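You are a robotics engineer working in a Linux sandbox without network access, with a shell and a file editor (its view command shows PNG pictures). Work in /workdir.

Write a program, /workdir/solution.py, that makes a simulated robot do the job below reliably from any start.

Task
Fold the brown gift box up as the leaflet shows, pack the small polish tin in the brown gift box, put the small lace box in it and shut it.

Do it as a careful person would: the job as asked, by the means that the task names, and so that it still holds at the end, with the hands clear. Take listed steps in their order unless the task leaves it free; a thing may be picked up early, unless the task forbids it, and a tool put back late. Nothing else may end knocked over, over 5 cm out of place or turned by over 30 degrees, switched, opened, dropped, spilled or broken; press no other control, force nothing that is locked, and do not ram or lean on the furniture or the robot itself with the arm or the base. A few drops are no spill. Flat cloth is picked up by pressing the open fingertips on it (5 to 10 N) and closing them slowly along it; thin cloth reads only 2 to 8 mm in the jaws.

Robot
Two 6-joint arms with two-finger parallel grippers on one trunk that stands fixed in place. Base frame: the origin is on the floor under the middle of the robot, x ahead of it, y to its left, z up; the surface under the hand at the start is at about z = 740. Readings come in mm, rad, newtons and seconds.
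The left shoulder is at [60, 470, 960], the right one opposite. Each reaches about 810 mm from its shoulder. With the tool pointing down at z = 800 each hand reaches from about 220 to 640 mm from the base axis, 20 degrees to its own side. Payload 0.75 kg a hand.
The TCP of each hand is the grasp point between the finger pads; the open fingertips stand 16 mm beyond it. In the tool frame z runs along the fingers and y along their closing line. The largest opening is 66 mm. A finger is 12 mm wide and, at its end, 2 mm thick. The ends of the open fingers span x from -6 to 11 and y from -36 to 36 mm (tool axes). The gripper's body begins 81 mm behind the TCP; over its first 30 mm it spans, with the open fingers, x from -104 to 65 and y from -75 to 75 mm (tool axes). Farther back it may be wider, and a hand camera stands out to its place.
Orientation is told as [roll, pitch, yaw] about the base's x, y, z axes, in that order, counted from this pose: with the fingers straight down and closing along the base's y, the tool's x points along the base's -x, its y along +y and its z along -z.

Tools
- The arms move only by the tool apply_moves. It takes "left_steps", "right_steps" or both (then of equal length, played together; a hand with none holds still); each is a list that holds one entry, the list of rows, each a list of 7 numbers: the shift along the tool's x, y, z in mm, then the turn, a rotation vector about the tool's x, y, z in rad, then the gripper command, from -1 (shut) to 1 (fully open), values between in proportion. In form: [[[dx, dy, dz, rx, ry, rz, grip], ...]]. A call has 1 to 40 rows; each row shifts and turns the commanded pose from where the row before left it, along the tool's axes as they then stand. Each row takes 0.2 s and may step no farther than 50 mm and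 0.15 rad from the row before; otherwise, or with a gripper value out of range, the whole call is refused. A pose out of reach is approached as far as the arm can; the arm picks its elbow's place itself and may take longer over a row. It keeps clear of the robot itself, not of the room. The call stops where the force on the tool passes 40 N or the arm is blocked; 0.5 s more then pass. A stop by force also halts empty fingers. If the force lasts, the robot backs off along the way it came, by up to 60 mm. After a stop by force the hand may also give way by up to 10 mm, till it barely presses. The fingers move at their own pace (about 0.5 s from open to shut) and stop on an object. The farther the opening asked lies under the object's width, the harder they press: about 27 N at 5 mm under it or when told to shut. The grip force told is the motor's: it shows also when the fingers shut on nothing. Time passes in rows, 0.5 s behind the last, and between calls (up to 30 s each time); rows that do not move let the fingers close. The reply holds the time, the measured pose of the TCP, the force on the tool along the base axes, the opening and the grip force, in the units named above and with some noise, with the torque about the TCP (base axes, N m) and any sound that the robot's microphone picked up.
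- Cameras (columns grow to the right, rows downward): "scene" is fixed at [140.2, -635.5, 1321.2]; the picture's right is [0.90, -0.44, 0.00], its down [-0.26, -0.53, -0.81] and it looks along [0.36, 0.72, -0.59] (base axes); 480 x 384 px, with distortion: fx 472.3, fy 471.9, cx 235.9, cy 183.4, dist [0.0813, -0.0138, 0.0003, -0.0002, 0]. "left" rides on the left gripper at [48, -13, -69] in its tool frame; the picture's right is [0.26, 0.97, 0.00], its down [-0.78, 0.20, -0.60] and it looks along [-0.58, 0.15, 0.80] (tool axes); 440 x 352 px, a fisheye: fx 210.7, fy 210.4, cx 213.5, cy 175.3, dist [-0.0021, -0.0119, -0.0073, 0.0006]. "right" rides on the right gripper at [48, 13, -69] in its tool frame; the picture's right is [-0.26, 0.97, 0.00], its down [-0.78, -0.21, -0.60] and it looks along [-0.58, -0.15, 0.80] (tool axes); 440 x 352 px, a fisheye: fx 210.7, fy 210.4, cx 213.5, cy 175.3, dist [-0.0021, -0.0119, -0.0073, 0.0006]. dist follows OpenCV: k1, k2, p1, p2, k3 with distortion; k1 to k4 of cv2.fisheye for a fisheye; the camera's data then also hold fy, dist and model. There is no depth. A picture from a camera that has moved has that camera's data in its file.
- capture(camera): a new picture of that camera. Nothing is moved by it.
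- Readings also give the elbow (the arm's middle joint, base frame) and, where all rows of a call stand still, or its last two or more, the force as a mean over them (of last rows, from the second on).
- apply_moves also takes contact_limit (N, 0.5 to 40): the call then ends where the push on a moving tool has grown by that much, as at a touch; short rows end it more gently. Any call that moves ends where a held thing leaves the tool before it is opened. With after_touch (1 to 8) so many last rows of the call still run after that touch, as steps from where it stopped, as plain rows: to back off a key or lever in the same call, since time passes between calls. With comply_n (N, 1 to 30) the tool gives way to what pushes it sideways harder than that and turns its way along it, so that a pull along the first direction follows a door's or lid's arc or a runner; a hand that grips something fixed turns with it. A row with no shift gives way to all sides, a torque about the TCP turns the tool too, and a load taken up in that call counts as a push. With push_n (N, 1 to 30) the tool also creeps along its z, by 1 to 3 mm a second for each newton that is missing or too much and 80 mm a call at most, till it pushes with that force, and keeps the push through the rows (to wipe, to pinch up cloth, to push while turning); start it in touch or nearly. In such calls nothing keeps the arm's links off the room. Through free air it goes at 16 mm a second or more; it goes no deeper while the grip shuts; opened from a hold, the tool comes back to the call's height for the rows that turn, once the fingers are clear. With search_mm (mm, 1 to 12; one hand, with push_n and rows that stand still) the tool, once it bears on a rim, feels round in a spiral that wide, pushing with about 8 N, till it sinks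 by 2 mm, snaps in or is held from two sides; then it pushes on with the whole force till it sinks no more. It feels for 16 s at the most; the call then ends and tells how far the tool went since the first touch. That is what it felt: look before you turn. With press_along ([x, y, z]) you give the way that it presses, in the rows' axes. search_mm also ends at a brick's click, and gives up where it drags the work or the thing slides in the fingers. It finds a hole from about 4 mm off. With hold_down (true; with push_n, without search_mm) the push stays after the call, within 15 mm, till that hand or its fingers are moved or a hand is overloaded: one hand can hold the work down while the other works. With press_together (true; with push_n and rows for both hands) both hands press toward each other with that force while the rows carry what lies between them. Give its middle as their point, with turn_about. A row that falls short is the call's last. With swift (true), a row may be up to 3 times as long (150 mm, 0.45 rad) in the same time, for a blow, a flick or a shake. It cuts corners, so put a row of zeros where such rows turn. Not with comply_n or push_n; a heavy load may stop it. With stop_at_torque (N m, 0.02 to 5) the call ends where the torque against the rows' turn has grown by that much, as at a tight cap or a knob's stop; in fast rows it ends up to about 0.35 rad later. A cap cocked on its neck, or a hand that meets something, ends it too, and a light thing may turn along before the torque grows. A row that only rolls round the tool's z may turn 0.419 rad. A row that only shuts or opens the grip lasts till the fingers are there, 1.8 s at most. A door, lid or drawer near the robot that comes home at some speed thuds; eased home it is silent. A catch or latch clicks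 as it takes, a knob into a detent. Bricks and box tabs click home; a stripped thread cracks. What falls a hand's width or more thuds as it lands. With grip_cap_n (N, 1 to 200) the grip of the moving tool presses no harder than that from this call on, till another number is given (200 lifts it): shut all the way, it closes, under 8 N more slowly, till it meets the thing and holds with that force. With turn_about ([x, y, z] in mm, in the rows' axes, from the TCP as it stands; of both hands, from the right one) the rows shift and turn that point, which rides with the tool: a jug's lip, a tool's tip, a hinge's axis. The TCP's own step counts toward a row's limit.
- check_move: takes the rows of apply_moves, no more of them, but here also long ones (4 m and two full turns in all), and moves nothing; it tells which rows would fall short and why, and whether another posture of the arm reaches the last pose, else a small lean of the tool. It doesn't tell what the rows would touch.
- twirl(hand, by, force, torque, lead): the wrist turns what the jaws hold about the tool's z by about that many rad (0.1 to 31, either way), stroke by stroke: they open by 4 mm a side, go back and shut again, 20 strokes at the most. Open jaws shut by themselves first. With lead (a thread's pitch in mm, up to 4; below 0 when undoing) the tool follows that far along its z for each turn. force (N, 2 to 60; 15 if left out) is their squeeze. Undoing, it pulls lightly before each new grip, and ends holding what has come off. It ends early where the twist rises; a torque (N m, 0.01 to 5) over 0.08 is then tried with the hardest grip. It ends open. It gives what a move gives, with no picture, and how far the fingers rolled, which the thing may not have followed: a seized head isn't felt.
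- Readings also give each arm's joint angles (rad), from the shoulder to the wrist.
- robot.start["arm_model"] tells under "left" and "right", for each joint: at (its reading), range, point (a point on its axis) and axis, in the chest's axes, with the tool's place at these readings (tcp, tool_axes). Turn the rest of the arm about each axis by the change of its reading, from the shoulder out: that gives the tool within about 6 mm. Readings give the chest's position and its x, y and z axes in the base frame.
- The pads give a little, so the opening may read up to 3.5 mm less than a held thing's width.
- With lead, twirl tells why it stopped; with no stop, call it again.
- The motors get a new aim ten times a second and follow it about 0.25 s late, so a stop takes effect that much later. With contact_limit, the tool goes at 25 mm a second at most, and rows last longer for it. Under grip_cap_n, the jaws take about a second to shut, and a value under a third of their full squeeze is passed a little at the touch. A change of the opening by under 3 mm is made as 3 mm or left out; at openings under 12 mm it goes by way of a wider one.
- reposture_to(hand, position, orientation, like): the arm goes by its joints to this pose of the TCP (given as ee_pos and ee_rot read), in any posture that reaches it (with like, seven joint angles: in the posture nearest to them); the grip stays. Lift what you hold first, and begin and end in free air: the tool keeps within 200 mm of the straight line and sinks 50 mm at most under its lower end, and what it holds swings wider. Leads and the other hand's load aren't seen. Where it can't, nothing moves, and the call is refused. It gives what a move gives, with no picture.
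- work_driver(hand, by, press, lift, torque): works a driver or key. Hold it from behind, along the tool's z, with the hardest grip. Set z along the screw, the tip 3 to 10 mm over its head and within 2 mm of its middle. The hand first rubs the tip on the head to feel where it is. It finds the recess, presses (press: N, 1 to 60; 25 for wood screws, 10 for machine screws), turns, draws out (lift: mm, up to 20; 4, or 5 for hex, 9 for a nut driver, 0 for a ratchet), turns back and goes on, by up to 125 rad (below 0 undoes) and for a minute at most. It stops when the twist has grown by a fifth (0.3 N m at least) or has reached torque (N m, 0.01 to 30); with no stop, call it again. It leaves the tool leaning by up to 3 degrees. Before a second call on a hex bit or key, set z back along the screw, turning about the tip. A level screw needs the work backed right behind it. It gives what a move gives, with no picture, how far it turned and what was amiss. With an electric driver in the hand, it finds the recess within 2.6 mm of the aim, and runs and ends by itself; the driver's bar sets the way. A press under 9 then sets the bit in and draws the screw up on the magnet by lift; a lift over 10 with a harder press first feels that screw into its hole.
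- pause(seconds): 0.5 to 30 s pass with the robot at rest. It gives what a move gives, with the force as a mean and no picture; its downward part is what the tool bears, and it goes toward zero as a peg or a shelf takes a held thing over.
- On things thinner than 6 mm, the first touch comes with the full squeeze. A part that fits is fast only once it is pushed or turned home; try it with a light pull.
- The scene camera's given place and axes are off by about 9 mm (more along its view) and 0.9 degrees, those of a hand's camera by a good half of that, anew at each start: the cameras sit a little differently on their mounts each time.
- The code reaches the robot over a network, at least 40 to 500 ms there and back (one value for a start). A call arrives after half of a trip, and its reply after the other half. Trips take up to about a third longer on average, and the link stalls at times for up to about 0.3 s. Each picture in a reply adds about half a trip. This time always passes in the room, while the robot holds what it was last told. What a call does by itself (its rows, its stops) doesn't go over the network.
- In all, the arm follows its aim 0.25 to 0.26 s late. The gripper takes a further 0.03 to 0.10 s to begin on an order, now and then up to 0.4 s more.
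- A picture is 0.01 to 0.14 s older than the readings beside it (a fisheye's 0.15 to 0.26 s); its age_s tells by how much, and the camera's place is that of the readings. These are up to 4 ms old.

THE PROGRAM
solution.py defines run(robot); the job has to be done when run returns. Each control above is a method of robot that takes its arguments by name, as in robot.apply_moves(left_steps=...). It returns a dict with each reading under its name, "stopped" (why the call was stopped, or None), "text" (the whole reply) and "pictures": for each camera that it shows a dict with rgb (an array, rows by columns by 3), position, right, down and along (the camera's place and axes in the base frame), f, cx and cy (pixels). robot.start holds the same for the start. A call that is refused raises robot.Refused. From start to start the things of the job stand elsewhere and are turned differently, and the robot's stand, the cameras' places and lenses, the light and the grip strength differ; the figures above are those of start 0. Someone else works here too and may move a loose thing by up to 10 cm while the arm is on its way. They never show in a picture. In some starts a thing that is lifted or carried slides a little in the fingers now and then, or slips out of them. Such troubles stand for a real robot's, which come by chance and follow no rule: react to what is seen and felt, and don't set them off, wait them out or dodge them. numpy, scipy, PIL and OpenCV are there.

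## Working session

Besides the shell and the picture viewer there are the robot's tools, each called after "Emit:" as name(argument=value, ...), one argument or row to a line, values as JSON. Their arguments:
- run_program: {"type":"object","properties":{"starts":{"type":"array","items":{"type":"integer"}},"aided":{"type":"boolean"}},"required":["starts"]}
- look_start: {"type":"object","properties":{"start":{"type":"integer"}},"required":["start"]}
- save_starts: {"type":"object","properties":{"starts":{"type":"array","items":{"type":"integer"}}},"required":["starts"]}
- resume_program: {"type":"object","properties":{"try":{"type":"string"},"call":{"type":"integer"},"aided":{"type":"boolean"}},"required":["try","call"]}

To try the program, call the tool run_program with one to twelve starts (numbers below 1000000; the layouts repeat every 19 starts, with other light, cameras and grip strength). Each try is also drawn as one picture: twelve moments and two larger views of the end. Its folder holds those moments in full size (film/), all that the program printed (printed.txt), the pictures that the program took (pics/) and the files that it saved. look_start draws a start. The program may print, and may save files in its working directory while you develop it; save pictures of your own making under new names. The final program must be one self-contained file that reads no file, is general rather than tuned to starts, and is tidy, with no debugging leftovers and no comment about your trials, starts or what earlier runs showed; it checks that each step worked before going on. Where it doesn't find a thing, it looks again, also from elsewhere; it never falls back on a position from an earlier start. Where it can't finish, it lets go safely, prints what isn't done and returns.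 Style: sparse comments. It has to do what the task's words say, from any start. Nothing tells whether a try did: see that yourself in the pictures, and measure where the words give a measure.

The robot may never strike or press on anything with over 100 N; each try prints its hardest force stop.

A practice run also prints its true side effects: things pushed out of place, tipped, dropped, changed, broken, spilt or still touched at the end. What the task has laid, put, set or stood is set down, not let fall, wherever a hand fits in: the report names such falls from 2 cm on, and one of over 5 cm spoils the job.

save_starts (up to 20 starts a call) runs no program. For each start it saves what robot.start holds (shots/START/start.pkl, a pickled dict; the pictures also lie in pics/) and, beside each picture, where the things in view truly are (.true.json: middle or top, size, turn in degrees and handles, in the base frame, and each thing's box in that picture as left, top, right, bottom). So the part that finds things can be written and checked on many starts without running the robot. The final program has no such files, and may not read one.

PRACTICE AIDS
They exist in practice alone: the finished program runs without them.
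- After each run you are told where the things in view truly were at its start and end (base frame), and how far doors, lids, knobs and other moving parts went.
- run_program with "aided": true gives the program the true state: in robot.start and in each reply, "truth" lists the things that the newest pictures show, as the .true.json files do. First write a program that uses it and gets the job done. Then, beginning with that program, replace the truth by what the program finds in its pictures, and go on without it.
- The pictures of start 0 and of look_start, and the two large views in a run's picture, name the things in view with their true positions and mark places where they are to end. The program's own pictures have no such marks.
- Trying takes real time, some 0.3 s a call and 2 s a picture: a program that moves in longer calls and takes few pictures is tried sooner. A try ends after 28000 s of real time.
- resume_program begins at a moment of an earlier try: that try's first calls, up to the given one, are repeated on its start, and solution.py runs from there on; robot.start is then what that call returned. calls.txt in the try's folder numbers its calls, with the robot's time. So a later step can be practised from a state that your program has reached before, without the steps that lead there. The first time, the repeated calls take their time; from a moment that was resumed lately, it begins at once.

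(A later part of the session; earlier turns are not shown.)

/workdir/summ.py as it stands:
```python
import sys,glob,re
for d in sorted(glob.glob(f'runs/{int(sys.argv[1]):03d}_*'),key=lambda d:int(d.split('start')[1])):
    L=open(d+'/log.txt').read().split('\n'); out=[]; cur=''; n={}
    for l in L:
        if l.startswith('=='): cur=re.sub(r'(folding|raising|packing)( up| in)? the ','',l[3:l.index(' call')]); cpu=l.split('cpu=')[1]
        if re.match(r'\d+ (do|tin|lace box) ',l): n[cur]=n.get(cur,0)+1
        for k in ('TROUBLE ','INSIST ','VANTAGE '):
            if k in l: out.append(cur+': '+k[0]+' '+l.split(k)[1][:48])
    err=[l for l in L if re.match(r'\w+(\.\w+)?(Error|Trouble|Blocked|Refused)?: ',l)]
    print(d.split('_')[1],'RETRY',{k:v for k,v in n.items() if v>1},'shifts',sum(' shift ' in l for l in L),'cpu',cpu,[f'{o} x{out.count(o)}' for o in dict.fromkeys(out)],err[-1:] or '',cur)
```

Emit:
run_program(
  starts=[114,115,116,117,118,119,120,121],
  aided=true,
)

```text
start 114: the program ran to its end; ended at 1516 s after 478 calls; force stops 0; side effects: none; picture: runs/071_start114/film.png
truly, at the start (base frame, mm): brown gift box middle [395.0, 29.0, 741.0], turned 175.0 degrees; small polish tin middle [316.0, 283.0, 749.0], turned -86.0 degrees; brown gift box inside top [395.0, 28.0, 743.0], turned 175.0 degrees; small lace box middle [538.0, 285.0, 749.0], turned -131.0 degrees; brown gift box right back ear middle [277.0, -50.0, 741.0], turned to 0.0 degrees (shut 90.0, open 0.0); brown gift box right side middle [285.0, 40.0, 741.0], turned to 0.0 degrees (shut 90.0, open 0.0); brown gift box back wall middle [387.0, -61.0, 741.0], turned to -0.0 degrees (shut 90.0, open 0.0); brown gift box right lid wing middle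 [279.0, -140.0, 741.0], turned to 0.0 degrees (shut 90.0, open 0.0); brown gift box right front ear middle [293.0, 132.0, 741.0], turned to -0.0 degrees (shut 90.0, open 0.0); brown gift box lid middle [379.0, -146.0, 741.0], turned to -0.0 degrees (shut 90.0, open 0.0); brown gift box front wall middle [403.0, 120.0, 741.0], turned to -0.0 degrees (shut 90.0, open 0.0); brown gift box wall top middle [406.0, 147.0, 741.0], turned to -0.0 degrees (shut 90.0, open 0.0); brown gift box left back ear middle [497.0, -70.0, 741.0], turned to 0.0 degrees (shut 90.0, open 0.0); brown gift box inner wall middle [408.0, 174.0, 741.0], turned to -0.0 degrees (shut 90.0, open 0.0); brown gift box left side middle [505.0, 19.0, 741.0], turned to 0.0 degrees (shut 90.0, open 0.0); shoe cream jar middle [378.0, 455.0, 766.0], turned -85.0 degrees
truly, at the end (base frame, mm): brown gift box right lid wing middle [349.0, 99.0, 771.0], turned to 101.5 degrees (shut 90.0, open 0.0); brown gift box right side middle [346.0, 107.0, 766.0], turned to 91.2 degrees (shut 90.0, open 0.0); brown gift box back wall middle [377.0, 2.0, 766.0], turned to 87.5 degrees (shut 90.0, open 0.0); brown gift box lid middle [412.0, 52.0, 789.0], turned to 93.3 degrees (shut 90.0, open 0.0); brown gift box wall top middle [453.0, 109.0, 790.0], turned to 86.8 degrees (shut 90.0, open 0.0); brown gift box lid flap middle [448.0, 103.0, 768.0], turned to 86.4 degrees (shut 90.0, open 0.0); brown gift box inner wall middle [451.0, 106.0, 766.0], turned to 92.3 degrees (shut 90.0, open 0.0); brown gift box front wall middle [455.0, 112.0, 766.0], turned to 89.4 degrees (shut 90.0, open 0.0); brown gift box left side middle [487.0, 7.0, 766.0], turned to 89.3 degrees (shut 90.0, open 0.0); shoe cream jar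 middle [378.0, 455.0, 766.0], turned -85.0 degrees; shoe cream jar middle [463.0, 455.0, 766.0], turned -100.0 degrees; shoe cream jar middle [548.0, 455.0, 766.0], turned -70.0 degrees
truly, parts that move: brown gift box right back ear turns from 90 (shut) to 0 (open) degrees: 0 at the start, -74.9 to 155.3 on the way, 89.5 at the end; brown gift box right side turns from 90 (shut) to 0 (open) degrees: 0 at the start, 0 to 159.7 on the way, 91.2 at the end; brown gift box back wall turns from 90 (shut) to 0 (open) degrees: -0 at the start, -1.9 to 90.6 on the way, 87.5 at the end; brown gift box right lid wing turns from 90 (shut) to 0 (open) degrees: 0 at the start, 0 to 170.5 on the way, 101.5 at the end; brown gift box right front ear turns from 90 (shut) to 0 (open) degrees: -0 at the start, -75 to 155.3 on the way, 89.6 at the end; brown gift box lid turns from 90 (shut) to 0 (open) degrees: -0 at the start, -0.1 to 93.3 on the way, 93.3 at the end; brown gift box front wall turns from 90 (shut) to 0 (open) degrees: -0 at the start, -0 to 90.5 on the way, 89.4 at the end; brown gift box wall top turns from 90 (shut) to 0 (open) degrees: -0 at the start, -0 to 97.4 on the way, 86.8 at the end

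start 115: the program ran to its end; ended at 1576 s after 480 calls; force stops 0; side effects: none; picture: runs/071_start115/film.png
truly, at the start (base frame, mm): brown gift box middle [440.0, -14.0, 741.0], turned -165.0 degrees; small polish tin middle [387.0, 274.0, 749.0], turned -74.0 degrees; brown gift box inside top [441.0, -15.0, 743.0], turned -165.0 degrees; small lace box middle [590.0, 243.0, 749.0], turned -89.0 degrees; brown gift box inner wall middle [401.0, 126.0, 741.0], turned to 0.0 degrees (shut 90.0, open 0.0); brown gift box wall top middle [409.0, 100.0, 741.0], turned to -0.0 degrees (shut 90.0, open 0.0); shoe cream jar middle [428.0, 405.0, 766.0], turned -85.0 degrees; brown gift box right side middle [333.0, -43.0, 741.0], turned to 0.0 degrees (shut 90.0, open 0.0); brown gift box front wall middle [416.0, 74.0, 741.0], turned to -0.0 degrees (shut 90.0, open 0.0); brown gift box right back ear middle [358.0, -130.0, 741.0], turned to 0.0 degrees (shut 90.0, open 0.0); brown gift box right front ear middle [309.0, 46.0, 741.0], turned to -0.0 degrees (shut 90.0, open 0.0); shoe cream jar middle [513.0, 405.0, 766.0], turned -100.0 degrees; brown gift box left front ear middle [522.0, 105.0, 741.0], turned to -0.0 degrees (shut 90.0, open 0.0); brown gift box right lid wing middle [392.0, -213.0, 741.0], turned to 0.0 degrees (shut 90.0, open 0.0); brown gift box back wall middle [464.0, -101.0, 741.0], turned to -0.0 degrees (shut 90.0, open 0.0); foot rest middle [453.0, 490.0, 753.0], turned 0.0 degrees
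truly, at the end (base frame, mm): brown gift box middle [422.0, 83.0, 741.0], turned 149.0 degrees; brown gift box right lid wing middle [352.0, 120.0, 770.0], turned to 100.2 degrees (shut 90.0, open 0.0); brown gift box right side middle [347.0, 128.0, 766.0], turned to 89.5 degrees (shut 90.0, open 0.0); brown gift box back wall middle [387.0, 25.0, 766.0], turned to 87.5 degrees (shut 90.0, open 0.0); brown gift box lid middle [418.0, 77.0, 788.0], turned to 93.7 degrees (shut 90.0, open 0.0); brown gift box wall top middle [454.0, 138.0, 790.0], turned to 86.5 degrees (shut 90.0, open 0.0); brown gift box inner wall middle [452.0, 134.0, 766.0], turned to 92.6 degrees (shut 90.0, open 0.0); brown gift box front wall middle [456.0, 141.0, 766.0], turned to 89.4 degrees (shut 90.0, open 0.0); brown gift box left side middle [496.0, 39.0, 766.0], turned to 90.1 degrees (shut 90.0, open 0.0); shoe cream jar middle [428.0, 405.0, 766.0], turned -85.0 degrees; shoe cream jar middle [513.0, 405.0, 766.0], turned -100.0 degrees; foot rest middle [453.0, 490.0, 753.0], turned 0.0 degrees; shoe cream jar middle [598.0, 405.0, 766.0], turned -70.0 degrees
truly, parts that move: brown gift box inner wall turns from 90 (shut) to 0 (open) degrees: 0 at the start, 0 to 109.4 on the way, 92.6 at the end; brown gift box wall top turns from 90 (shut) to 0 (open) degrees: -0 at the start, -0 to 97.6 on the way, 86.5 at the end; brown gift box right side turns from 90 (shut) to 0 (open) degrees: 0 at the start, 0 to 159.2 on the way, 89.5 at the end; brown gift box front wall turns from 90 (shut) to 0 (open) degrees: -0 at the start, -0 to 90.5 on the way, 89.4 at the end; brown gift box right back ear turns from 90 (shut) to 0 (open) degrees: 0 at the start, -73.3 to 155.2 on the way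, 89.4 at the end; brown gift box right front ear turns from 90 (shut) to 0 (open) degrees: -0 at the start, -73.4 to 155.1 on the way, 89.6 at the end; brown gift box left front ear turns from 90 (shut) to 0 (open) degrees: -0 at the start, -74.3 to 151.6 on the way, 89.6 at the end; brown gift box right lid wing turns from 90 (shut) to 0 (open) degrees: 0 at the start, 0 to 168.5 on the way, 100.2 at the end

start 116: the program ran to its end; ended at 1753 s after 515 calls; force stops 0; side effects: none; picture: runs/071_start116/film.png
truly, at the start (base frame, mm): brown gift box middle [456.0, 42.0, 741.0], turned 150.0 degrees; small polish tin middle [344.0, 313.0, 749.0], turned -52.0 degrees; brown gift box inside top [456.0, 40.0, 743.0], turned 150.0 degrees; small lace box middle [524.0, 301.0, 749.0], turned -67.0 degrees; shoe cream jar middle [463.0, 455.0, 766.0], turned -100.0 degrees; shoe cream jar middle [378.0, 455.0, 766.0], turned -85.0 degrees; shoe cream jar middle [548.0, 455.0, 766.0], turned -70.0 degrees; foot rest middle [403.0, 540.0, 753.0], turned 0.0 degrees; thumb nut middle [528.0, 540.0, 747.0], turned 0.0 degrees; brown gift box right back ear middle [315.0, 20.0, 741.0], turned to 0.0 degrees (shut 90.0, open 0.0); brown gift box right lid wing middle [280.0, -62.0, 741.0], turned to 0.0 degrees (shut 90.0, open 0.0); thumb nut middle [588.0, 540.0, 747.0], turned 0.0 degrees; top rail middle [463.0, 630.0, 751.0], turned 0.0 degrees; brown gift box right side middle [361.0, 98.0, 741.0], turned to 0.0 degrees (shut 90.0, open 0.0); brown gift box back wall middle [410.0, -37.0, 741.0], turned to -0.0 degrees (shut 90.0, open 0.0); brown gift box lid middle [367.0, -110.0, 741.0], turned to -0.0 degrees (shut 90.0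, open 0.0)
truly, at the end (base frame, mm): brown gift box right lid wing middle [348.0, 102.0, 772.0], turned to 101.8 degrees (shut 90.0, open 0.0); brown gift box right side middle [344.0, 110.0, 766.0], turned to 90.6 degrees (shut 90.0, open 0.0); brown gift box back wall middle [376.0, 5.0, 766.0], turned to 87.4 degrees (shut 90.0, open 0.0); brown gift box lid middle [411.0, 55.0, 790.0], turned to 92.3 degrees (shut 90.0, open 0.0); brown gift box wall top middle [451.0, 113.0, 790.0], turned to 86.1 degrees (shut 90.0, open 0.0); brown gift box inner wall middle [449.0, 110.0, 766.0], turned to 93.1 degrees (shut 90.0, open 0.0); brown gift box left side middle [486.0, 12.0, 766.0], turned to 90.1 degrees (shut 90.0, open 0.0); shoe cream jar middle [378.0, 455.0, 766.0], turned -85.0 degrees; shoe cream jar middle [463.0, 455.0, 766.0], turned -100.0 degrees; shoe cream jar middle [548.0, 455.0, 766.0], turned -70.0 degrees; foot rest middle [403.0, 540.0, 753.0], turned 0.0 degrees
truly, parts that move: brown gift box right back ear turns from 90 (shut) to 0 (open) degrees: 0 at the start, -71.1 to 154.5 on the way, 89.5 at the end; brown gift box right lid wing turns from 90 (shut) to 0 (open) degrees: 0 at the start, 0 to 171 on the way, 101.8 at the end; brown gift box right side turns from 90 (shut) to 0 (open) degrees: 0 at the start, 0 to 158.5 on the way, 90.6 at the end; brown gift box back wall turns from 90 (shut) to 0 (open) degrees: -0 at the start, -1.8 to 90.6 on the way, 87.4 at the end; brown gift box lid turns from 90 (shut) to 0 (open) degrees: -0 at the start, -1.2 to 92.3 on the way, 92.3 at the end; brown gift box front wall turns from 90 (shut) to 0 (open) degrees: -0 at the start, -0.1 to 90.5 on the way, 89.4 at the end; brown gift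 box wall top turns from 90 (shut) to 0 (open) degrees: -0 at the start, -0 to 97.8 on the way, 86.1 at the end; brown gift box inner wall turns from 90 (shut) to 0 (open) degrees: -0 at the start, -0 to 111.9 on the way, 93.1 at the end

start 117: the program ran to its end; ended at 1570 s after 497 calls; force stops 0; side effects: none; picture: runs/071_start117/film.png
truly, at the start (base frame, mm): brown gift box middle [388.0, 60.0, 741.0], turned -166.0 degrees; small polish tin middle [363.0, 293.0, 749.0], turned -92.0 degrees; brown gift box inside top [389.0, 58.0, 743.0], turned -166.0 degrees; small lace box middle [485.0, 304.0, 749.0], turned -83.0 degrees; brown gift box right back ear middle [302.0, -54.0, 741.0], turned to 0.0 degrees (shut 90.0, open 0.0); brown gift box right side middle [281.0, 34.0, 741.0], turned to 0.0 degrees (shut 90.0, open 0.0); shoe cream jar middle [378.0, 455.0, 766.0], turned -85.0 degrees; shoe cream jar middle [463.0, 455.0, 766.0], turned -100.0 degrees; brown gift box back wall middle [410.0, -28.0, 741.0], turned to -0.0 degrees (shut 90.0, open 0.0); brown gift box right lid wing middle [334.0, -137.0, 741.0], turned to 0.0 degrees (shut 90.0, open 0.0); brown gift box inner wall middle [354.0, 201.0, 741.0], turned to 0.0 degrees (shut 90.0, open 0.0); brown gift box right front ear middle [259.0, 124.0, 741.0], turned to -0.0 degrees (shut 90.0, open 0.0); brown gift box lid middle [430.0, -111.0, 741.0], turned to -0.0 degrees (shut 90.0, open 0.0); brown gift box wall top middle [361.0, 175.0, 741.0], turned to -0.0 degrees (shut 90.0, open 0.0); shoe cream jar middle [548.0, 455.0, 766.0], turned -70.0 degrees; brown gift box front wall middle [367.0, 148.0, 741.0], turned to -0.0 degrees (shut 90.0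, open 0.0)
truly, at the end (base frame, mm): brown gift box right lid wing middle [360.0, 101.0, 771.0], turned to 103.0 degrees (shut 90.0, open 0.0); brown gift box right side middle [354.0, 108.0, 766.0], turned to 91.3 degrees (shut 90.0, open 0.0); brown gift box wall top middle [455.0, 143.0, 790.0], turned to 87.4 degrees (shut 90.0, open 0.0); brown gift box lid middle [434.0, 76.0, 789.0], turned to 93.4 degrees (shut 90.0, open 0.0); brown gift box lid flap middle [452.0, 135.0, 768.0], turned to 86.3 degrees (shut 90.0, open 0.0); brown gift box inner wall middle [454.0, 140.0, 766.0], turned to 91.7 degrees (shut 90.0, open 0.0); brown gift box front wall middle [456.0, 146.0, 766.0], turned to 89.4 degrees (shut 90.0, open 0.0); brown gift box back wall middle [416.0, 18.0, 766.0], turned to 87.5 degrees (shut 90.0, open 0.0); brown gift box left side middle [519.0, 57.0, 766.0], turned to 89.7 degrees (shut 90.0, open 0.0); shoe cream jar middle [378.0, 455.0, 766.0], turned -85.0 degrees; shoe cream jar middle [463.0, 455.0, 766.0], turned -100.0 degrees; shoe cream jar middle [548.0, 455.0, 766.0], turned -70.0 degrees; foot rest middle [403.0, 540.0, 753.0], turned 0.0 degrees; leaflet middle [722.0, 73.0, 873.0], turned -90.0 degrees
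truly, parts that move: brown gift box right back ear turns from 90 (shut) to 0 (open) degrees: 0 at the start, -74 to 153.9 on the way, 89.5 at the end; brown gift box right side turns from 90 (shut) to 0 (open) degrees: 0 at the start, 0 to 159.4 on the way, 91.3 at the end; brown gift box back wall turns from 90 (shut) to 0 (open) degrees: -0 at the start, -1.8 to 90.6 on the way, 87.5 at the end; brown gift box right lid wing turns from 90 (shut) to 0 (open) degrees: 0 at the start, 0 to 172 on the way, 103 at the end; brown gift box inner wall turns from 90 (shut) to 0 (open) degrees: 0 at the start, 0 to 111.8 on the way, 91.7 at the end; brown gift box right front ear turns from 90 (shut) to 0 (open) degrees: -0 at the start, -74.1 to 156.4 on the way, 89.6 at the end; brown gift box lid turns from 90 (shut) to 0 (open) degrees: -0 at the start, -0.2 to 93.4 on the way, 93.4 at the end; brown gift box wall top turns from 90 (shut) to 0 (open) degrees: -0 at the start, -0 to 97.5 on the way, 87.4 at the end
carry: the lace box is not in the jaws

start 118: the program ran to its end; ended at 1852 s after 561 calls; force stops 0; side effects: none; picture: runs/071_start118/film.png
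truly, at the start (base frame, mm): brown gift box middle [420.0, 23.0, 741.0], turned -155.0 degrees; small polish tin middle [380.0, 321.0, 749.0], turned -64.0 degrees; brown gift box inside top [420.0, 22.0, 743.0], turned -155.0 degrees; small lace box middle [484.0, 240.0, 749.0], turned -116.0 degrees; brown gift box right side middle [319.0, -23.0, 741.0], turned to 0.0 degrees (shut 90.0, open 0.0); brown gift box right front ear middle [281.0, 62.0, 741.0], turned to -0.0 degrees (shut 90.0, open 0.0); brown gift box right back ear middle [357.0, -105.0, 741.0], turned to 0.0 degrees (shut 90.0, open 0.0); brown gift box front wall middle [382.0, 106.0, 741.0], turned to -0.0 degrees (shut 90.0, open 0.0); brown gift box back wall middle [457.0, -59.0, 741.0], turned to -0.0 degrees (shut 90.0, open 0.0); brown gift box wall top middle [371.0, 131.0, 741.0], turned to -0.0 degrees (shut 90.0, open 0.0); shoe cream jar middle [463.0, 455.0, 766.0], turned -100.0 degrees; shoe cream jar middle [378.0, 455.0, 766.0], turned -85.0 degrees; brown gift box inner wall middle [359.0, 155.0, 741.0], turned to -0.0 degrees (shut 90.0, open 0.0); brown gift box left side middle [520.0, 69.0, 741.0], turned to 0.0 degrees (shut 90.0, open 0.0); brown gift box right lid wing middle [403.0, -181.0, 741.0], turned to 0.0 degrees (shut 90.0, open 0.0); brown gift box lid middle [493.0, -137.0, 741.0], turned to -0.0 degrees (shut 90.0, open 0.0)
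truly, at the end (base frame, mm): brown gift box right side middle [347.0, 112.0, 766.0], turned to 91.3 degrees (shut 90.0, open 0.0); brown gift box lid middle [413.0, 57.0, 787.0], turned to 94.9 degrees (shut 90.0, open 0.0); brown gift box wall top middle [453.0, 115.0, 790.0], turned to 86.8 degrees (shut 90.0, open 0.0); brown gift box back wall middle [379.0, 7.0, 766.0], turned to 87.6 degrees (shut 90.0, open 0.0); brown gift box inner wall middle [451.0, 112.0, 766.0], turned to 92.4 degrees (shut 90.0, open 0.0); brown gift box front wall middle [455.0, 118.0, 766.0], turned to 89.4 degrees (shut 90.0, open 0.0); brown gift box left side middle [488.0, 13.0, 766.0], turned to 89.7 degrees (shut 90.0, open 0.0); shoe cream jar middle [378.0, 455.0, 766.0], turned -85.0 degrees; shoe cream jar middle [463.0, 455.0, 766.0], turned -100.0 degrees; shoe cream jar middle [548.0, 455.0, 766.0], turned -70.0 degrees; leaflet middle [713.0, 155.0, 873.0], turned -86.0 degrees; foot rest middle [403.0, 540.0, 753.0], turned 0.0 degrees
truly, parts that move: brown gift box right side turns from 90 (shut) to 0 (open) degrees: 0 at the start, 0 to 159.2 on the way, 91.3 at the end; brown gift box right front ear turns from 90 (shut) to 0 (open) degrees: -0 at the start, -73.4 to 156.1 on the way, 89.6 at the end; brown gift box right back ear turns from 90 (shut) to 0 (open) degrees: 0 at the start, -73.3 to 154.4 on the way, 89.5 at the end; brown gift box front wall turns from 90 (shut) to 0 (open) degrees: -0 at the start, -0 to 90.6 on the way, 89.4 at the end; brown gift box back wall turns from 90 (shut) to 0 (open) degrees: -0 at the start, -1.8 to 90.6 on the way, 87.6 at the end; brown gift box wall top turns from 90 (shut) to 0 (open) degrees: -0 at the start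, -0 to 97.9 on the way, 86.8 at the end; brown gift box inner wall turns from 90 (shut) to 0 (open) degrees: -0 at the start, -0 to 111.2 on the way, 92.4 at the end; brown gift box left side turns from 90 (shut) to 0 (open) degrees: 0 at the start, 0 to 146.7 on the way, 89.7 at the end
carry: the tin is not in the jaws

start 119: the program ran to its end; ended at 1450 s after 428 calls; force stops 0; side effects: none; picture: runs/071_start119/film.png
truly, at the start (base frame, mm): brown gift box middle [435.0, 24.0, 741.0], turned -176.0 degrees; small polish tin middle [440.0, 277.0, 749.0], turned -92.0 degrees; brown gift box inside top [435.0, 22.0, 743.0], turned -176.0 degrees; small lace box middle [554.0, 217.0, 749.0], turned -96.0 degrees; brown gift box inner wall middle [424.0, 169.0, 741.0], turned to -0.0 degrees (shut 90.0, open 0.0); brown gift box wall top middle [426.0, 142.0, 741.0], turned to -0.0 degrees (shut 90.0, open 0.0); brown gift box right front ear middle [318.0, 108.0, 741.0], turned to -0.0 degrees (shut 90.0, open 0.0); brown gift box front wall middle [428.0, 114.0, 741.0], turned to -0.0 degrees (shut 90.0, open 0.0); shoe cream jar middle [428.0, 455.0, 766.0], turned -85.0 degrees; brown gift box left front ear middle [538.0, 124.0, 741.0], turned to -0.0 degrees (shut 90.0, open 0.0); brown gift box right side middle [324.0, 16.0, 741.0], turned to -0.0 degrees (shut 90.0, open 0.0); shoe cream jar middle [513.0, 455.0, 766.0], turned -100.0 degrees; brown gift box left side middle [545.0, 32.0, 741.0], turned to 0.0 degrees (shut 90.0, open 0.0); brown gift box right back ear middle [331.0, -74.0, 741.0], turned to 0.0 degrees (shut 90.0, open 0.0); shoe cream jar middle [598.0, 455.0, 766.0], turned -70.0 degrees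; brown gift box back wall middle [441.0, -67.0, 741.0], turned to -0.0 degrees (shut 90.0, open 0.0)
truly, at the end (base frame, mm): brown gift box right side middle [349.0, 103.0, 766.0], turned to 89.6 degrees (shut 90.0, open 0.0); brown gift box right lid wing middle [353.0, 95.0, 769.0], turned to 97.3 degrees (shut 90.0, open 0.0); brown gift box wall top middle [454.0, 123.0, 790.0], turned to 86.7 degrees (shut 90.0, open 0.0); brown gift box back wall middle [398.0, 4.0, 766.0], turned to 87.6 degrees (shut 90.0, open 0.0); brown gift box lid middle [424.0, 59.0, 787.0], turned to 94.9 degrees (shut 90.0, open 0.0); brown gift box inner wall middle [453.0, 119.0, 766.0], turned to 92.4 degrees (shut 90.0, open 0.0); brown gift box front wall middle [456.0, 126.0, 766.0], turned to 89.4 degrees (shut 90.0, open 0.0); brown gift box lid flap middle [451.0, 115.0, 764.0], turned to 84.8 degrees (shut 90.0, open 0.0); brown gift box left side middle [505.0, 28.0, 766.0], turned to 90.2 degrees (shut 90.0, open 0.0); shoe cream jar middle [428.0, 455.0, 766.0], turned -85.0 degrees; shoe cream jar middle [513.0, 455.0, 766.0], turned -100.0 degrees
truly, parts that move: brown gift box inner wall turns from 90 (shut) to 0 (open) degrees: -0 at the start, -0 to 109.4 on the way, 92.4 at the end; brown gift box wall top turns from 90 (shut) to 0 (open) degrees: -0 at the start, -0 to 97.6 on the way, 86.7 at the end; brown gift box right front ear turns from 90 (shut) to 0 (open) degrees: -0 at the start, -72.8 to 156.1 on the way, 89.6 at the end; brown gift box front wall turns from 90 (shut) to 0 (open) degrees: -0 at the start, -0 to 90.5 on the way, 89.4 at the end; brown gift box left front ear turns from 90 (shut) to 0 (open) degrees: -0 at the start, -48.7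 to 154.9 on the way, 89.6 at the end; brown gift box right side turns from 90 (shut) to 0 (open) degrees: -0 at the start, -0 to 159 on the way, 89.6 at the end; brown gift box left side turns from 90 (shut) to 0 (open) degrees: 0 at the start, 0 to 151.8 on the way, 90.2 at the end; brown gift box right back ear turns from 90 (shut) to 0 (open) degrees: 0 at the start, -72.8 to 154.5 on the way, 89.6 at the end

start 120: the program ran to its end; ended at 1461 s after 481 calls; force stops 0; side effects: none; picture: runs/071_start120/film.png
truly, at the start (base frame, mm): brown gift box middle [440.0, 1.0, 741.0], turned 143.0 degrees; small polish tin middle [395.0, 284.0, 749.0], turned -99.0 degrees; brown gift box inside top [439.0, 0.0, 743.0], turned 143.0 degrees; small lace box middle [555.0, 215.0, 749.0], turned -98.0 degrees; shoe cream jar middle [428.0, 405.0, 766.0], turned -85.0 degrees; shoe cream jar middle [513.0, 405.0, 766.0], turned -100.0 degrees; brown gift box right back ear middle [298.0, -5.0, 741.0], turned to 0.0 degrees (shut 90.0, open 0.0); brown gift box right lid wing middle [253.0, -83.0, 741.0], turned to 0.0 degrees (shut 90.0, open 0.0); foot rest middle [453.0, 490.0, 753.0], turned 0.0 degrees; brown gift box back wall middle [386.0, -72.0, 741.0], turned to -0.0 degrees (shut 90.0, open 0.0); brown gift box lid middle [335.0, -140.0, 741.0], turned to -0.0 degrees (shut 90.0, open 0.0); shoe cream jar middle [598.0, 405.0, 766.0], turned -70.0 degrees; brown gift box right side middle [352.0, 67.0, 741.0], turned to 0.0 degrees (shut 90.0, open 0.0); brown gift box right front ear middle [407.0, 141.0, 741.0], turned to -0.0 degrees (shut 90.0, open 0.0); brown gift box lid flap middle [286.0, -205.0, 741.0], turned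 to 0.0 degrees (shut 90.0, open 0.0); thumb nut middle [578.0, 490.0, 747.0], turned 0.0 degrees
truly, at the end (base frame, mm): brown gift box right lid wing middle [346.0, 113.0, 770.0], turned to 102.9 degrees (shut 90.0, open 0.0); brown gift box right side middle [342.0, 122.0, 766.0], turned to 89.9 degrees (shut 90.0, open 0.0); brown gift box lid middle [407.0, 65.0, 788.0], turned to 94.2 degrees (shut 90.0, open 0.0); brown gift box back wall middle [372.0, 16.0, 766.0], turned to 87.6 degrees (shut 90.0, open 0.0); brown gift box wall top middle [449.0, 122.0, 790.0], turned to 85.8 degrees (shut 90.0, open 0.0); brown gift box inner wall middle [447.0, 118.0, 766.0], turned to 93.3 degrees (shut 90.0, open 0.0); brown gift box left side middle [481.0, 19.0, 766.0], turned to 89.9 degrees (shut 90.0, open 0.0); shoe cream jar middle [428.0, 405.0, 766.0], turned -85.0 degrees; shoe cream jar middle [513.0, 405.0, 766.0], turned -100.0 degrees; foot rest middle [453.0, 490.0, 753.0], turned 0.0 degrees; shoe cream jar middle [598.0, 405.0, 766.0], turned -70.0 degrees
truly, parts that move: brown gift box right back ear turns from 90 (shut) to 0 (open) degrees: 0 at the start, -72 to 154.7 on the way, 89.4 at the end; brown gift box right lid wing turns from 90 (shut) to 0 (open) degrees: 0 at the start, 0 to 172 on the way, 102.9 at the end; brown gift box back wall turns from 90 (shut) to 0 (open) degrees: -0 at the start, -2.4 to 90.6 on the way, 87.6 at the end; brown gift box lid turns from 90 (shut) to 0 (open) degrees: -0 at the start, -0 to 94.2 on the way, 94.2 at the end; brown gift box right side turns from 90 (shut) to 0 (open) degrees: 0 at the start, 0 to 158.7 on the way, 89.9 at the end; brown gift box right front ear turns from 90 (shut)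 to 0 (open) degrees: -0 at the start, -72 to 154.1 on the way, 89.6 at the end; brown gift box lid flap turns from 90 (shut) to 0 (open) degrees: 0 at the start, 0 to 127.6 on the way, 85.6 at the end; brown gift box front wall turns from 90 (shut) to 0 (open) degrees: -0 at the start, -0 to 90.5 on the way, 89.4 at the end
folding the left lid wing: neither hand gets there; once more

start 121: the program ran to its end; ended at 2216 s after 722 calls; force stops 5, the hardest at 47 N; side effects: none; picture: runs/071_start121/film.png
truly, at the start (base frame, mm): brown gift box middle [437.0, 40.0, 741.0], turned -157.0 degrees; small polish tin middle [378.0, 273.0, 749.0], turned -73.0 degrees; brown gift box inside top [438.0, 39.0, 743.0], turned -157.0 degrees; small lace box middle [566.0, 232.0, 749.0], turned -99.0 degrees; brown gift box right side middle [335.0, -3.0, 741.0], turned to 0.0 degrees (shut 90.0, open 0.0); brown gift box right back ear middle [370.0, -86.0, 741.0], turned to 0.0 degrees (shut 90.0, open 0.0); brown gift box right front ear middle [299.0, 82.0, 741.0], turned to -0.0 degrees (shut 90.0, open 0.0); brown gift box inner wall middle [381.0, 174.0, 741.0], turned to -0.0 degrees (shut 90.0, open 0.0); brown gift box wall top middle [391.0, 149.0, 741.0], turned to -0.0 degrees (shut 90.0, open 0.0); brown gift box right lid wing middle [414.0, -164.0, 741.0], turned to 0.0 degrees (shut 90.0, open 0.0); brown gift box back wall middle [472.0, -43.0, 741.0], turned to -0.0 degrees (shut 90.0, open 0.0); brown gift box front wall middle [402.0, 124.0, 741.0], turned to -0.0 degrees (shut 90.0, open 0.0); shoe cream jar middle [378.0, 455.0, 766.0], turned -85.0 degrees; brown gift box left front ear middle [503.0, 168.0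, 741.0], turned to -0.0 degrees (shut 90.0, open 0.0); brown gift box lid middle [505.0, -122.0, 741.0], turned to -0.0 degrees (shut 90.0, open 0.0); shoe cream jar middle [463.0, 455.0, 766.0], turned -100.0 degrees
truly, at the end (base frame, mm): brown gift box middle [473.0, 93.0, 742.0], turned 147.0 degrees; brown gift box right lid wing middle [405.0, 133.0, 792.0], turned to 102.3 degrees (shut 90.0, open 0.0); brown gift box right side middle [400.0, 140.0, 766.0], turned to 89.8 degrees (shut 90.0, open 0.0); brown gift box lid middle [467.0, 83.0, 808.0], turned to 76.8 degrees (shut 90.0, open 0.0); brown gift box back wall middle [435.0, 35.0, 766.0], turned to 85.6 degrees (shut 90.0, open 0.0); brown gift box inner wall middle [506.0, 143.0, 765.0], turned to 84.5 degrees (shut 90.0, open 0.0); brown gift box left side middle [545.0, 45.0, 766.0], turned to 90.1 degrees (shut 90.0, open 0.0); shoe cream jar middle [378.0, 455.0, 766.0], turned -85.0 degrees; shoe cream jar middle [463.0, 455.0, 766.0], turned -100.0 degrees; shoe cream jar middle [548.0, 455.0, 766.0], turned -70.0 degrees; leaflet middle [727.0, 61.0, 873.0], turned -89.0 degrees; foot rest middle [403.0, 540.0, 753.0], turned 0.0 degrees
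truly, parts that move: brown gift box right side turns from 90 (shut) to 0 (open) degrees: 0 at the start, 0 to 157.6 on the way, 89.8 at the end; brown gift box right back ear turns from 90 (shut) to 0 (open) degrees: 0 at the start, -68.4 to 155.3 on the way, 89.3 at the end; brown gift box right front ear turns from 90 (shut) to 0 (open) degrees: -0 at the start, -68.4 to 155.8 on the way, 89.6 at the end; brown gift box inner wall turns from 90 (shut) to 0 (open) degrees: -0 at the start, -0 to 111.6 on the way, 84.5 at the end; brown gift box wall top turns from 90 (shut) to 0 (open) degrees: -0 at the start, -0 to 97.4 on the way, 95.1 at the end; brown gift box right lid wing turns from 90 (shut) to 0 (open) degrees: 0 at the start, 0 to 172 on the way, 102.3 at the end; brown gift box back wall turns from 90 (shut) to 0 (open) degrees: -0 at the start, -1.9 to 90.6 on the way, 85.6 at the end; brown gift box front wall turns from 90 (shut) to 0 (open) degrees: -0 at the start, -0 to 90.6 on the way, 89.4 at the end
latch: stopped in row 3 (left hand): the force on the tool passed its limit at 44 N (the readings are from after the stop); the commanded pose is now the measured one
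latch: stopped in row 3 (left hand): the force on the tool passed its limit at 44 N (the readings are from after the stop); the commanded pose is now the measured one
shutting the box: it did not take; once more
latch: stopped in row 3 (left hand): the force on the tool passed its limit at 46 N (the readings are from after the stop); the commanded pose is now the measured one
latch: stopped in row 3 (left hand): the force on the tool passed its limit at 46 N (the readings are from after the stop); the commanded pose is now the measured one
latch: stopped in row 2 (left hand): the force on the tool passed its limit at 47 N (the readings are from after the stop); the commanded pose is now the measured one
```

```bash
cd /workdir; cp -r src old/src_run71; python3 summ.py 71 | cut -c1-300; cat > shutlog.sh <<'E'
for d in runs/$1_*; do echo -n "${d##*start}: "; awk '/shutting the box/{f=1} f' $d/log.txt | grep "half\|tucked\|down\|out\|front\|bear\|scores\| do \|TROUBLE" | cut -d' ' -f2- | sed -E 's/ (rfe|lfe|rbe|lbe|x|y|yaw|ls|rs|llw|rlw)=[-0-9]+//g; s/ (wt|iw|rfe|lfe|rbe|lbe|ls|rs|llw|rlw):[-0-9\/]+//g; s/ +/ /g; s/\[ /[/g; s/\| *//g; s/#[0-9]+ //' | tr '\n' ';' | cut -c1-${2:-700}; echo; done
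E
bash shutlog.sh 071 1100
```

```text
start114 RETRY {'shutting the box': 2} shifts 5 cpu 324 []  end
start115 RETRY {'shutting the box': 3} shifts 6 cpu 233 []  end
start116 RETRY {'shutting the box': 3} shifts 6 cpu 287 []  end
start117 RETRY {'right lid wing': 2, 'lace box': 2, 'shutting the box': 2} shifts 5 cpu 221 ['lace box: T the lace box is not in the jaws Le[ 2 -2 -3] Re[ x1']  end
start118 RETRY {'left lid wing': 2, 'tin': 2, 'shutting the box': 3} shifts 8 cpu 274 ['tin: T the tin is not in the jaws Le[ 2  1 -3] Re[-2  3 x1']  end
start119 RETRY {'shutting the box': 2} shifts 4 cpu 188 []  end
start120 RETRY {'shutting the box': 2} shifts 8 cpu 210 ['left lid wing: I neither hand gets there Le[4 0 4] |  x1']  end
start121 RETRY {'shutting the box': 12} shifts 7 cpu 183 ['shutting the box: T stopped in row 3 (left hand): the force on the t x4', 'shutting the box: I it did not take Re[ 6  4 -3] |  x1', 'shutting the box: T stopped in row 2 (left hand): the force on the t x1'] ['dev.Trouble: it did not take'] s
114: do shut right 2.2 Re[-3 1 -3] ;half 1.0 Le[0 0 6] Re[3 1 -2] bw=91 lid=60;scores {np.False_: 515} d(3 3 0.4) ;tucked Le[1 10 6] Re[3 -2 -1] ;down Le[1 8 3] lid=62;down Le[2 7 0] lid=70;down Le[2 7 1] lid=78;out Re[4 5 -5] bw=88 lid=84 lf=52;scores {False: 477, True: 260} d(2 0 -0.2) lf:60/52 ;do shut right 2.4 Re[3 2 1] ;half -2.0 Le[0 0 6] Re[3 0 2] bw=87 lid=65;scores {np.True_: 324} d(3 4 0.2) bw:90/86 lid:56/65 lf:96/52 ;tucked Le[-2 -4 4] Re[2 -3 2] bw=84 lid=68 lf=106;down lid=72 lf=111;down lid=79 lf=93;down Le[2 4 0] lid=85;out ;scores {False: 503, True: 538} d(1 2 0.1) lid:81/86 ;front Re[3 1 -3] lid=93 lf=87;

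115: do shut right 2.4 Le[3 -1 -3] ;half 0.0 bw=91 lid=59;scores {np.False_: 554} d(3 -3 -0.9) lid=57;tucked Le[3 10 1] Re[-2 -5 2] lid=54;down Le[3 9 -2] lid=60;down Le[3 7 -2] lid=68;down Le[2 8 1] lid=76;out Re[-2 4 -4] bw=87 lid=85 lf=52;scores {False: 295, True: 232} d(2 -2 -1.8) lid:79/85 lf:60/51 ;do shut right 2.0 Le[5 -1 -3] ;half -2.0 bw=87 lid=66;scores {np.False_: 215} d(6 3 -0.4) lid:61/66 ;tucked Le[3 2 -2] bw=84 lid=69 lf=118;down Le[3 3 -2] lid=73;down lid=80 lf=104;down Le[3 6 -2] lid=86 lf=91;out ;scores {False: 187, True: 180} d(4 2 -0.2) lf:40/91 ;do latch left 1.0 Re[1 3 -1] ;

116: do shut right 1.9 Re[-3 3 -6] ;half 2.0 Le[1 -2 3] Re[1 3 -2] bw=91 lid=55;scores {np.False_: 912} d(2 2 -0.2) ;tucked Le[4 9 -1] lid=51;down Le[3 6 -1] lid=57;down Le[4 5 -3] lid=64;down Le[4 4 -2] lid=73;out Le[-2 0 3] Re[4 5 -7] lid=82;scores {False: 351, True: 204} d(3 2 -0.5) lf:60/52 ;do shut right 2.6 Le[5 -2 -1] Re[2 5 -5] ;half -0.0 Le[1 0 4] bw=84 lid=67;scores {np.False_: 583} d(3 7 0.1) bw:90/84 lid:60/67 ;tucked lf=106;down Le[-2 0 3] Re[2 3 -3] lid=75 lf=83;down Le[-3 2 8] ;down Le[0 4 3] lid=83 lf=56;out Re[2 3 -4] lid=85 lf=50;scores {False: 383, True: 189} d(5 10 -0.2) lid:79/85 lf:70/50 ;do shut right 2.4 Le[3 -4 -1] Re[2 5 -5] ;half -5.0 Le[1 0 4] Re[4 0 2] bw=84 lid=69;scores {np.False_: 463} d(4 6 0.5) bw:90/84 lid:62/70 ;tucked Re[3 -4 2] lf=117;down Re[4 0 2] lid=74 lf=103;down Re[4 0 0] lid=81 lf=93;down Le[2 6 0] Re[4 -1 0] lid=86;out Re[4 1 -1] ;scores {False: 491, True: 498} d(4 5 0.1) lid:83/87 ;front Re[5 1 -2] lid=92 lf=87;

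117: do shut right 1.3 Re[4 5 4] ;half -0.0 Le[-5 1 -1] bw=91 lid=55;scores {np.False_: 823} d(-2 -2 -0.8) ;tucked lf=128;down Le[-2 5 3] bw=84 lid=68 lf=119;down Le[-2 4 2] lid=73 lf=115;down Le[-1 3 1] lid=80 lf=103;out Re[1 3 -3] lid=83 lf=93;scores {False: 476, True: 465} d(-2 -5 -0.7) bw:90/86 lid:91/83 lf:40/93 ;do latch left 1.5 Re[1 5 -2] ;

118: do shut right 2.6 Re[-2 4 -2] ;half 1.0 Le[-2 0 6] bw=91 lid=58;scores {np.False_: 666} d(2 -1 -0.5) ;tucked bw=84 lid=67 lf=110;down Le[-2 0 3] lid=72 lf=102;down Le[-3 1 4] lid=76 lf=91;down Le[-1 2 3] Re[-1 -1 6] bw=90 lid=71 lf=97;bear Le[-1 2 3] Re[-1 2 6] bw=86 lid=76 lf=91;bear Re[-1 3 6] ;out Le[-1 -1 3] Re[-1 4 5] ;scores {False: 500, True: 418} d(2 -1 -0.4) bw:90/85 lid:73/77 lf:40/90 ;do shut right 2.6 Le[4 2 -3] Re[-3 8 -2] ;half -1.0 Le[0 -1 5] bw=84 lid=67;scores {np.False_: 585} d(2 0 -0.2) bw:90/84 lid:60/67 ;tucked lf=113;down Le[-3 1 2] lid=73 lf=109;down Le[-3 1 2] lid=79 lf=93;down Le[-1 6 2] Re[-3 0 -2] lid=85;out Re[-3 1 -2] ;scores {False: 533, True: 510} d(1 -0 -0.4) lid:91/86 lf:40/92 ;do latch right 1.1 Le[2 -2 -3] Re[-1 10 -3] ;

119: do shut right 1.6 Re[-5 2 -3] ;half 7.0 Re[-2 5 -10] bw=91 lid=60;scores {np.False_: 494} d(2 3 1.5) ;tucked Le[4 2 -6] Re[-5 0 -9] bw=86 lid=68 lf=117;down Le[4 2 -6] Re[-3 6 -10] lid=76 lf=101;down Le[5 3 -5] Re[-4 6 -12] lid=82 lf=93;down Le[9 6 -4] Re[-3 5 -10] lid=85;out Le[-1 -2 7] Re[-3 7 -12] lid=88 lf=90;scores {False: 326, True: 224} d(7 6 0.7) lf:40/90 ;do latch left 1.0 Re[-4 7 -3] ;

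120: do shut right 2.6 Re[0 3 -3] ;half 0.0 Le[0 -1 6] bw=91 lid=58;scores {np.False_: 715} d(-2 0 -0.5) ;tucked Re[3 -4 4] lf=128;down Le[-1 4 1] Re[3 -1 3] bw=87 lid=67 lf=124;down lid=75 lf=113;down lid=83 lf=93;out ;scores {False: 527, True: 480} d(-4 0 0.0) lid:91/84 lf:40/92 ;do latch left 1.4 Re[2 4 -2] ;

121: do shut right 1.3 ;half 4.0 Re[6 4 -4] bw=91 lid=54;scores {np.False_: 879} d(3 -3 -0.4) ;tucked Le[-1 -1 4] Re[6 -1 -3] bw=83 lid=66 lf=97;down Re[6 3 -6] lid=73 lf=94;down Le[0 3 4] Re[6 3 -4] lid=76 lf=84;down Re[6 0 2] bw=90 lid=71 lf=88;out Re[7 4 -8] lid=81 lf=55;scores {False: 431, True: 201} d(6 3 -0.3) lf:60/55 ;do shut right 2.5 Re[4 4 1] ;half 1.0 Le[-2 0 5] Re[7 2 -2] bw=84 lid=67;scores {np.True_: 471} d(5 1 -0.3) bw:90/84 lid:55/67 lf:88/55 ;tucked Re[7 -1 -1] lf=102;down Re[6 4 -5] lid=75 lf=83;down Le[-2 2 6] Re[6 3 -2] lf=80;down Le[-2 2 6] Re[6 1 3] bw=90 lid=72;out Re[7 5 -5] bw=88 lid=84 lf=53;scores {False: 383, True: 180} d(6 3 -0.3) lid:79/84 lf:60/53 ;do shut right 2.3 Re[5 6 0] ;half -1.0 Re[4 2 -2] bw=84 lid=68;scores {np.False_: 481} d(4 2 -0.3) bw:90/84 lid:60/68 ;tucked Re[6 0 -2] lf=106;down Re[5 3 -5] lid=76 lf=78;down Re[5 4 -5] lid=82 lf=61;down Le[0 6 1] Re[5 3 -3] bw=89 lf=55;out Re[6 4 -4] lf=51;scores {False: 354, True: 170} d(6 5 -0.7) lid:79/84 lf:70/51 ;do shut right 2.1 Re[5 6 0] ;half -2.0 Le[-2 1 4] Re[5 2 0] bw=84 lid=68;scores {np.False_: 
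```

```bash
cd /workdir && awk '/shutting the box/{f=1} f' runs/071_start121/log.txt | sed -n '40,200p' | sed -E 's/ (rfe|lfe|rbe|lbe|ls|rs|llw|rlw)=[-0-9]+//g; s/ (rfe|lfe|rbe|lbe|ls|rs|llw|rlw):[-0-9\/]+//g' | cut -c1-150 | head -48; grep -A12 "left lid wing" runs/071_start120/log.txt | cut -c1-150 | head -24
```

```text
521 half -2.0 Le[-2  1  4] Re[5 2 0] | bw=84 lid=68
523 scores {np.False_: 490} | #94 d(4 2 -0.2) wt:93/87 iw:86/92 bw:90/84 lid:61/68 |
530 tucked Re[ 5 -2  0] | lf=110
531 down Re[5 0 0] | lid=73 lf=103
532 down Le[-2  2  3] Re[5 2 1] | y=67 lid=75 lf=92
533 down Le[-1  3  2] Re[ 5 -1  8] | bw=90 lid=71 lf=96
534 bear Le[-1  3  2] Re[4 0 7] | 
535 bear Le[-1  3  2] Re[4 1 7] | 
537 out Re[4 4 7] | bw=86 lid=77 lf=90
538 scores {False: 543, True: 394} | #95 d(3 1 -0.2) wt:93/87 iw:86/92 bw:90/86 lid:91/77 lf:40/90 | 
544 fit 2 () 0.84 1492 483.0 | #97 d(2 -1 -0.0) wt:93/87 iw:86/92 lf:79/90 |
550 fit 4 () 0.83 3156 916.0 | #99 d(3 -1 -0.1) wt:93/87 iw:86/92 lf:79/90 | 
550 do latch right 1.3 Re[5 5 0] | 
554 bear Le[1 0 4] Re[ 8 -6 30] | x=420 y=81
555 bear Le[1 0 4] Re[ 8 -4 29] | 
556 bear Le[1 0 4] Re[ 8 -4 29] | 
557 bear Le[1 0 4] Re[ 8 -3 28] | 
562 fit 2 () 0.84 1507 462.0 | #101 d(3 -3 -0.3) lf:79/90 |
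568 fit 4 () 0.83 3179 897.0 | #103 d(4 -1 -0.2) lf:79/90 | 
568 do latch left 1.3 Re[6 6 0] | 
572 bear Le[-9  1 31] Re[5 7 1] | x=425 y=78 wt=95 Fl=33@572
573 bear Le[-9  1 31] Re[5 7 1] |  Fl=37@573
574 TROUBLE stopped in row 3 (left hand): the force on the tool passed its limit at 44 N (the readings are from after the  | 
583 fit 2 () 0.81 1476 465.0 | #105 d(3 -1 -0.2) lf:80/90 |
589 fit 4 () 0.81 3185 866.0 | #107 d(3 -1 -0.2) lf:80/90 | 
589 do latch right 1.3 Re[ 5  4 -2] | 
593 bear Le[ 3 -1  3] Re[ 0 -7 28] | x=436 y=90
594 bear Le[ 2 -1  4] Re[ 0 -7 28] | 
595 bear Le[ 2 -1  4] Re[ 0 -7 28] |  Fr=32@595
596 bear Le[ 2 -1  4] Re[ 0 -6 27] | 
601 fit 2 () 0.86 1468 475.0 | #109 d(4 -1 -0.2) lf:79/90 |
607 fit 4 () 0.83 3459 967.0 | #111 d(4 -1 -0.1) lf:58/90 | 
607 do latch left 1.3 Re[ 6  4 -4] | 
611 bear Le[-8  0 31] Re[ 5  6 -1] | x=443 y=86 Fl=33@611
612 bear Le[-8  0 31] Re[ 5  6 -1] |  Fl=37@612
613 TROUBLE stopped in row 3 (left hand): the force on the tool passed its limit at 44 N (the readings are from after the  | 
622 fit 2 () 0.81 1495 451.0 | #113 d(3 -1 -0.1) lf:80/90 |
628 fit 4 () 0.80 3497 883.0 | #115 d(3 -1 -0.1) lf:58/90 | 
628 INSIST it did not take Re[ 6  4 -3] | 
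638 fit 2 () 0.76 1511 422.0 | #117 d(4 -1 0.0) lf:58/90 | 
638 do latch left 1.3 Le[ 3 -2 -3] Re[ 4  0 -5] | 
642 bear Le[-9  1 31] Re[ 3 -3 -4] | x=448 y=83 Fl=34@642
643 bear Le[-9  1 31] Re[ 3 -3 -4] |  Fl=35@643
644 bear Le[-9  1 31] Re[ 3 -3 -4] |  Fl=37@644
645 TROUBLE stopped in row 3 (left hand): the force on the tool passed its limit at 46 N (the readings are from after the  | 
654 fit 2 () 0.83 1502 457.0 | #119 d(3 -2 -0.1) lf:78/90 |
660 fit 4 () 0.81 3534 907.0 | #121 d(2 -2 -0.1) lf:58/90 | 
660 do latch left 1.3 Re[ 5  4 -3] | 
== folding the left lid wing call 286 t=0 cpu=144
286 search 1 [415.  60. 145.] 2.9 Le[ 1 -3 -2] Re[ 2  1 -4] | 
286 shift left [415.  60. 145.] 0.0 Le[ 1 -3 -2] Re[ 2  1 -4] | 
295 fit 2 () 0.80 3051 771.0 | #48 d(-3 0 0.1) wt:95/86 iw:84/93 | x=417 y=64 yaw=144
295 search 1 [415.  60. 145.] 2.3 Le[ 0 -4 -1] Re[ 1  0 -4] | 
295 shift left [415.  60. 145.] 0.0 Le[ 0 -4 -1] Re[ 1  0 -4] | 
304 fit 2 () 0.81 3022 786.0 | #50 d(-3 -0 0.0) wt:95/86 iw:84/93 rlw:108/103 | x=413 y=62
304 search 1 [415.  60. 145.] 2.3 | 
304 shift left [415.  60. 145.] 0.0 | 
313 fit 2 () 0.81 2992 781.0 | #52 d(-4 -0 -0.1) wt:94/86 iw:85/93 rlw:109/103 | 
313 search 1 [415.  60. 145.] 2.3 | 
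313 shift left [415.  60. 145.] 0.0 | 
322 fit 2 () 0.79 3027 758.0 | #54 d(-3 0 -0.1) wt:94/86 iw:85/93 rlw:109/103 | y=64
```

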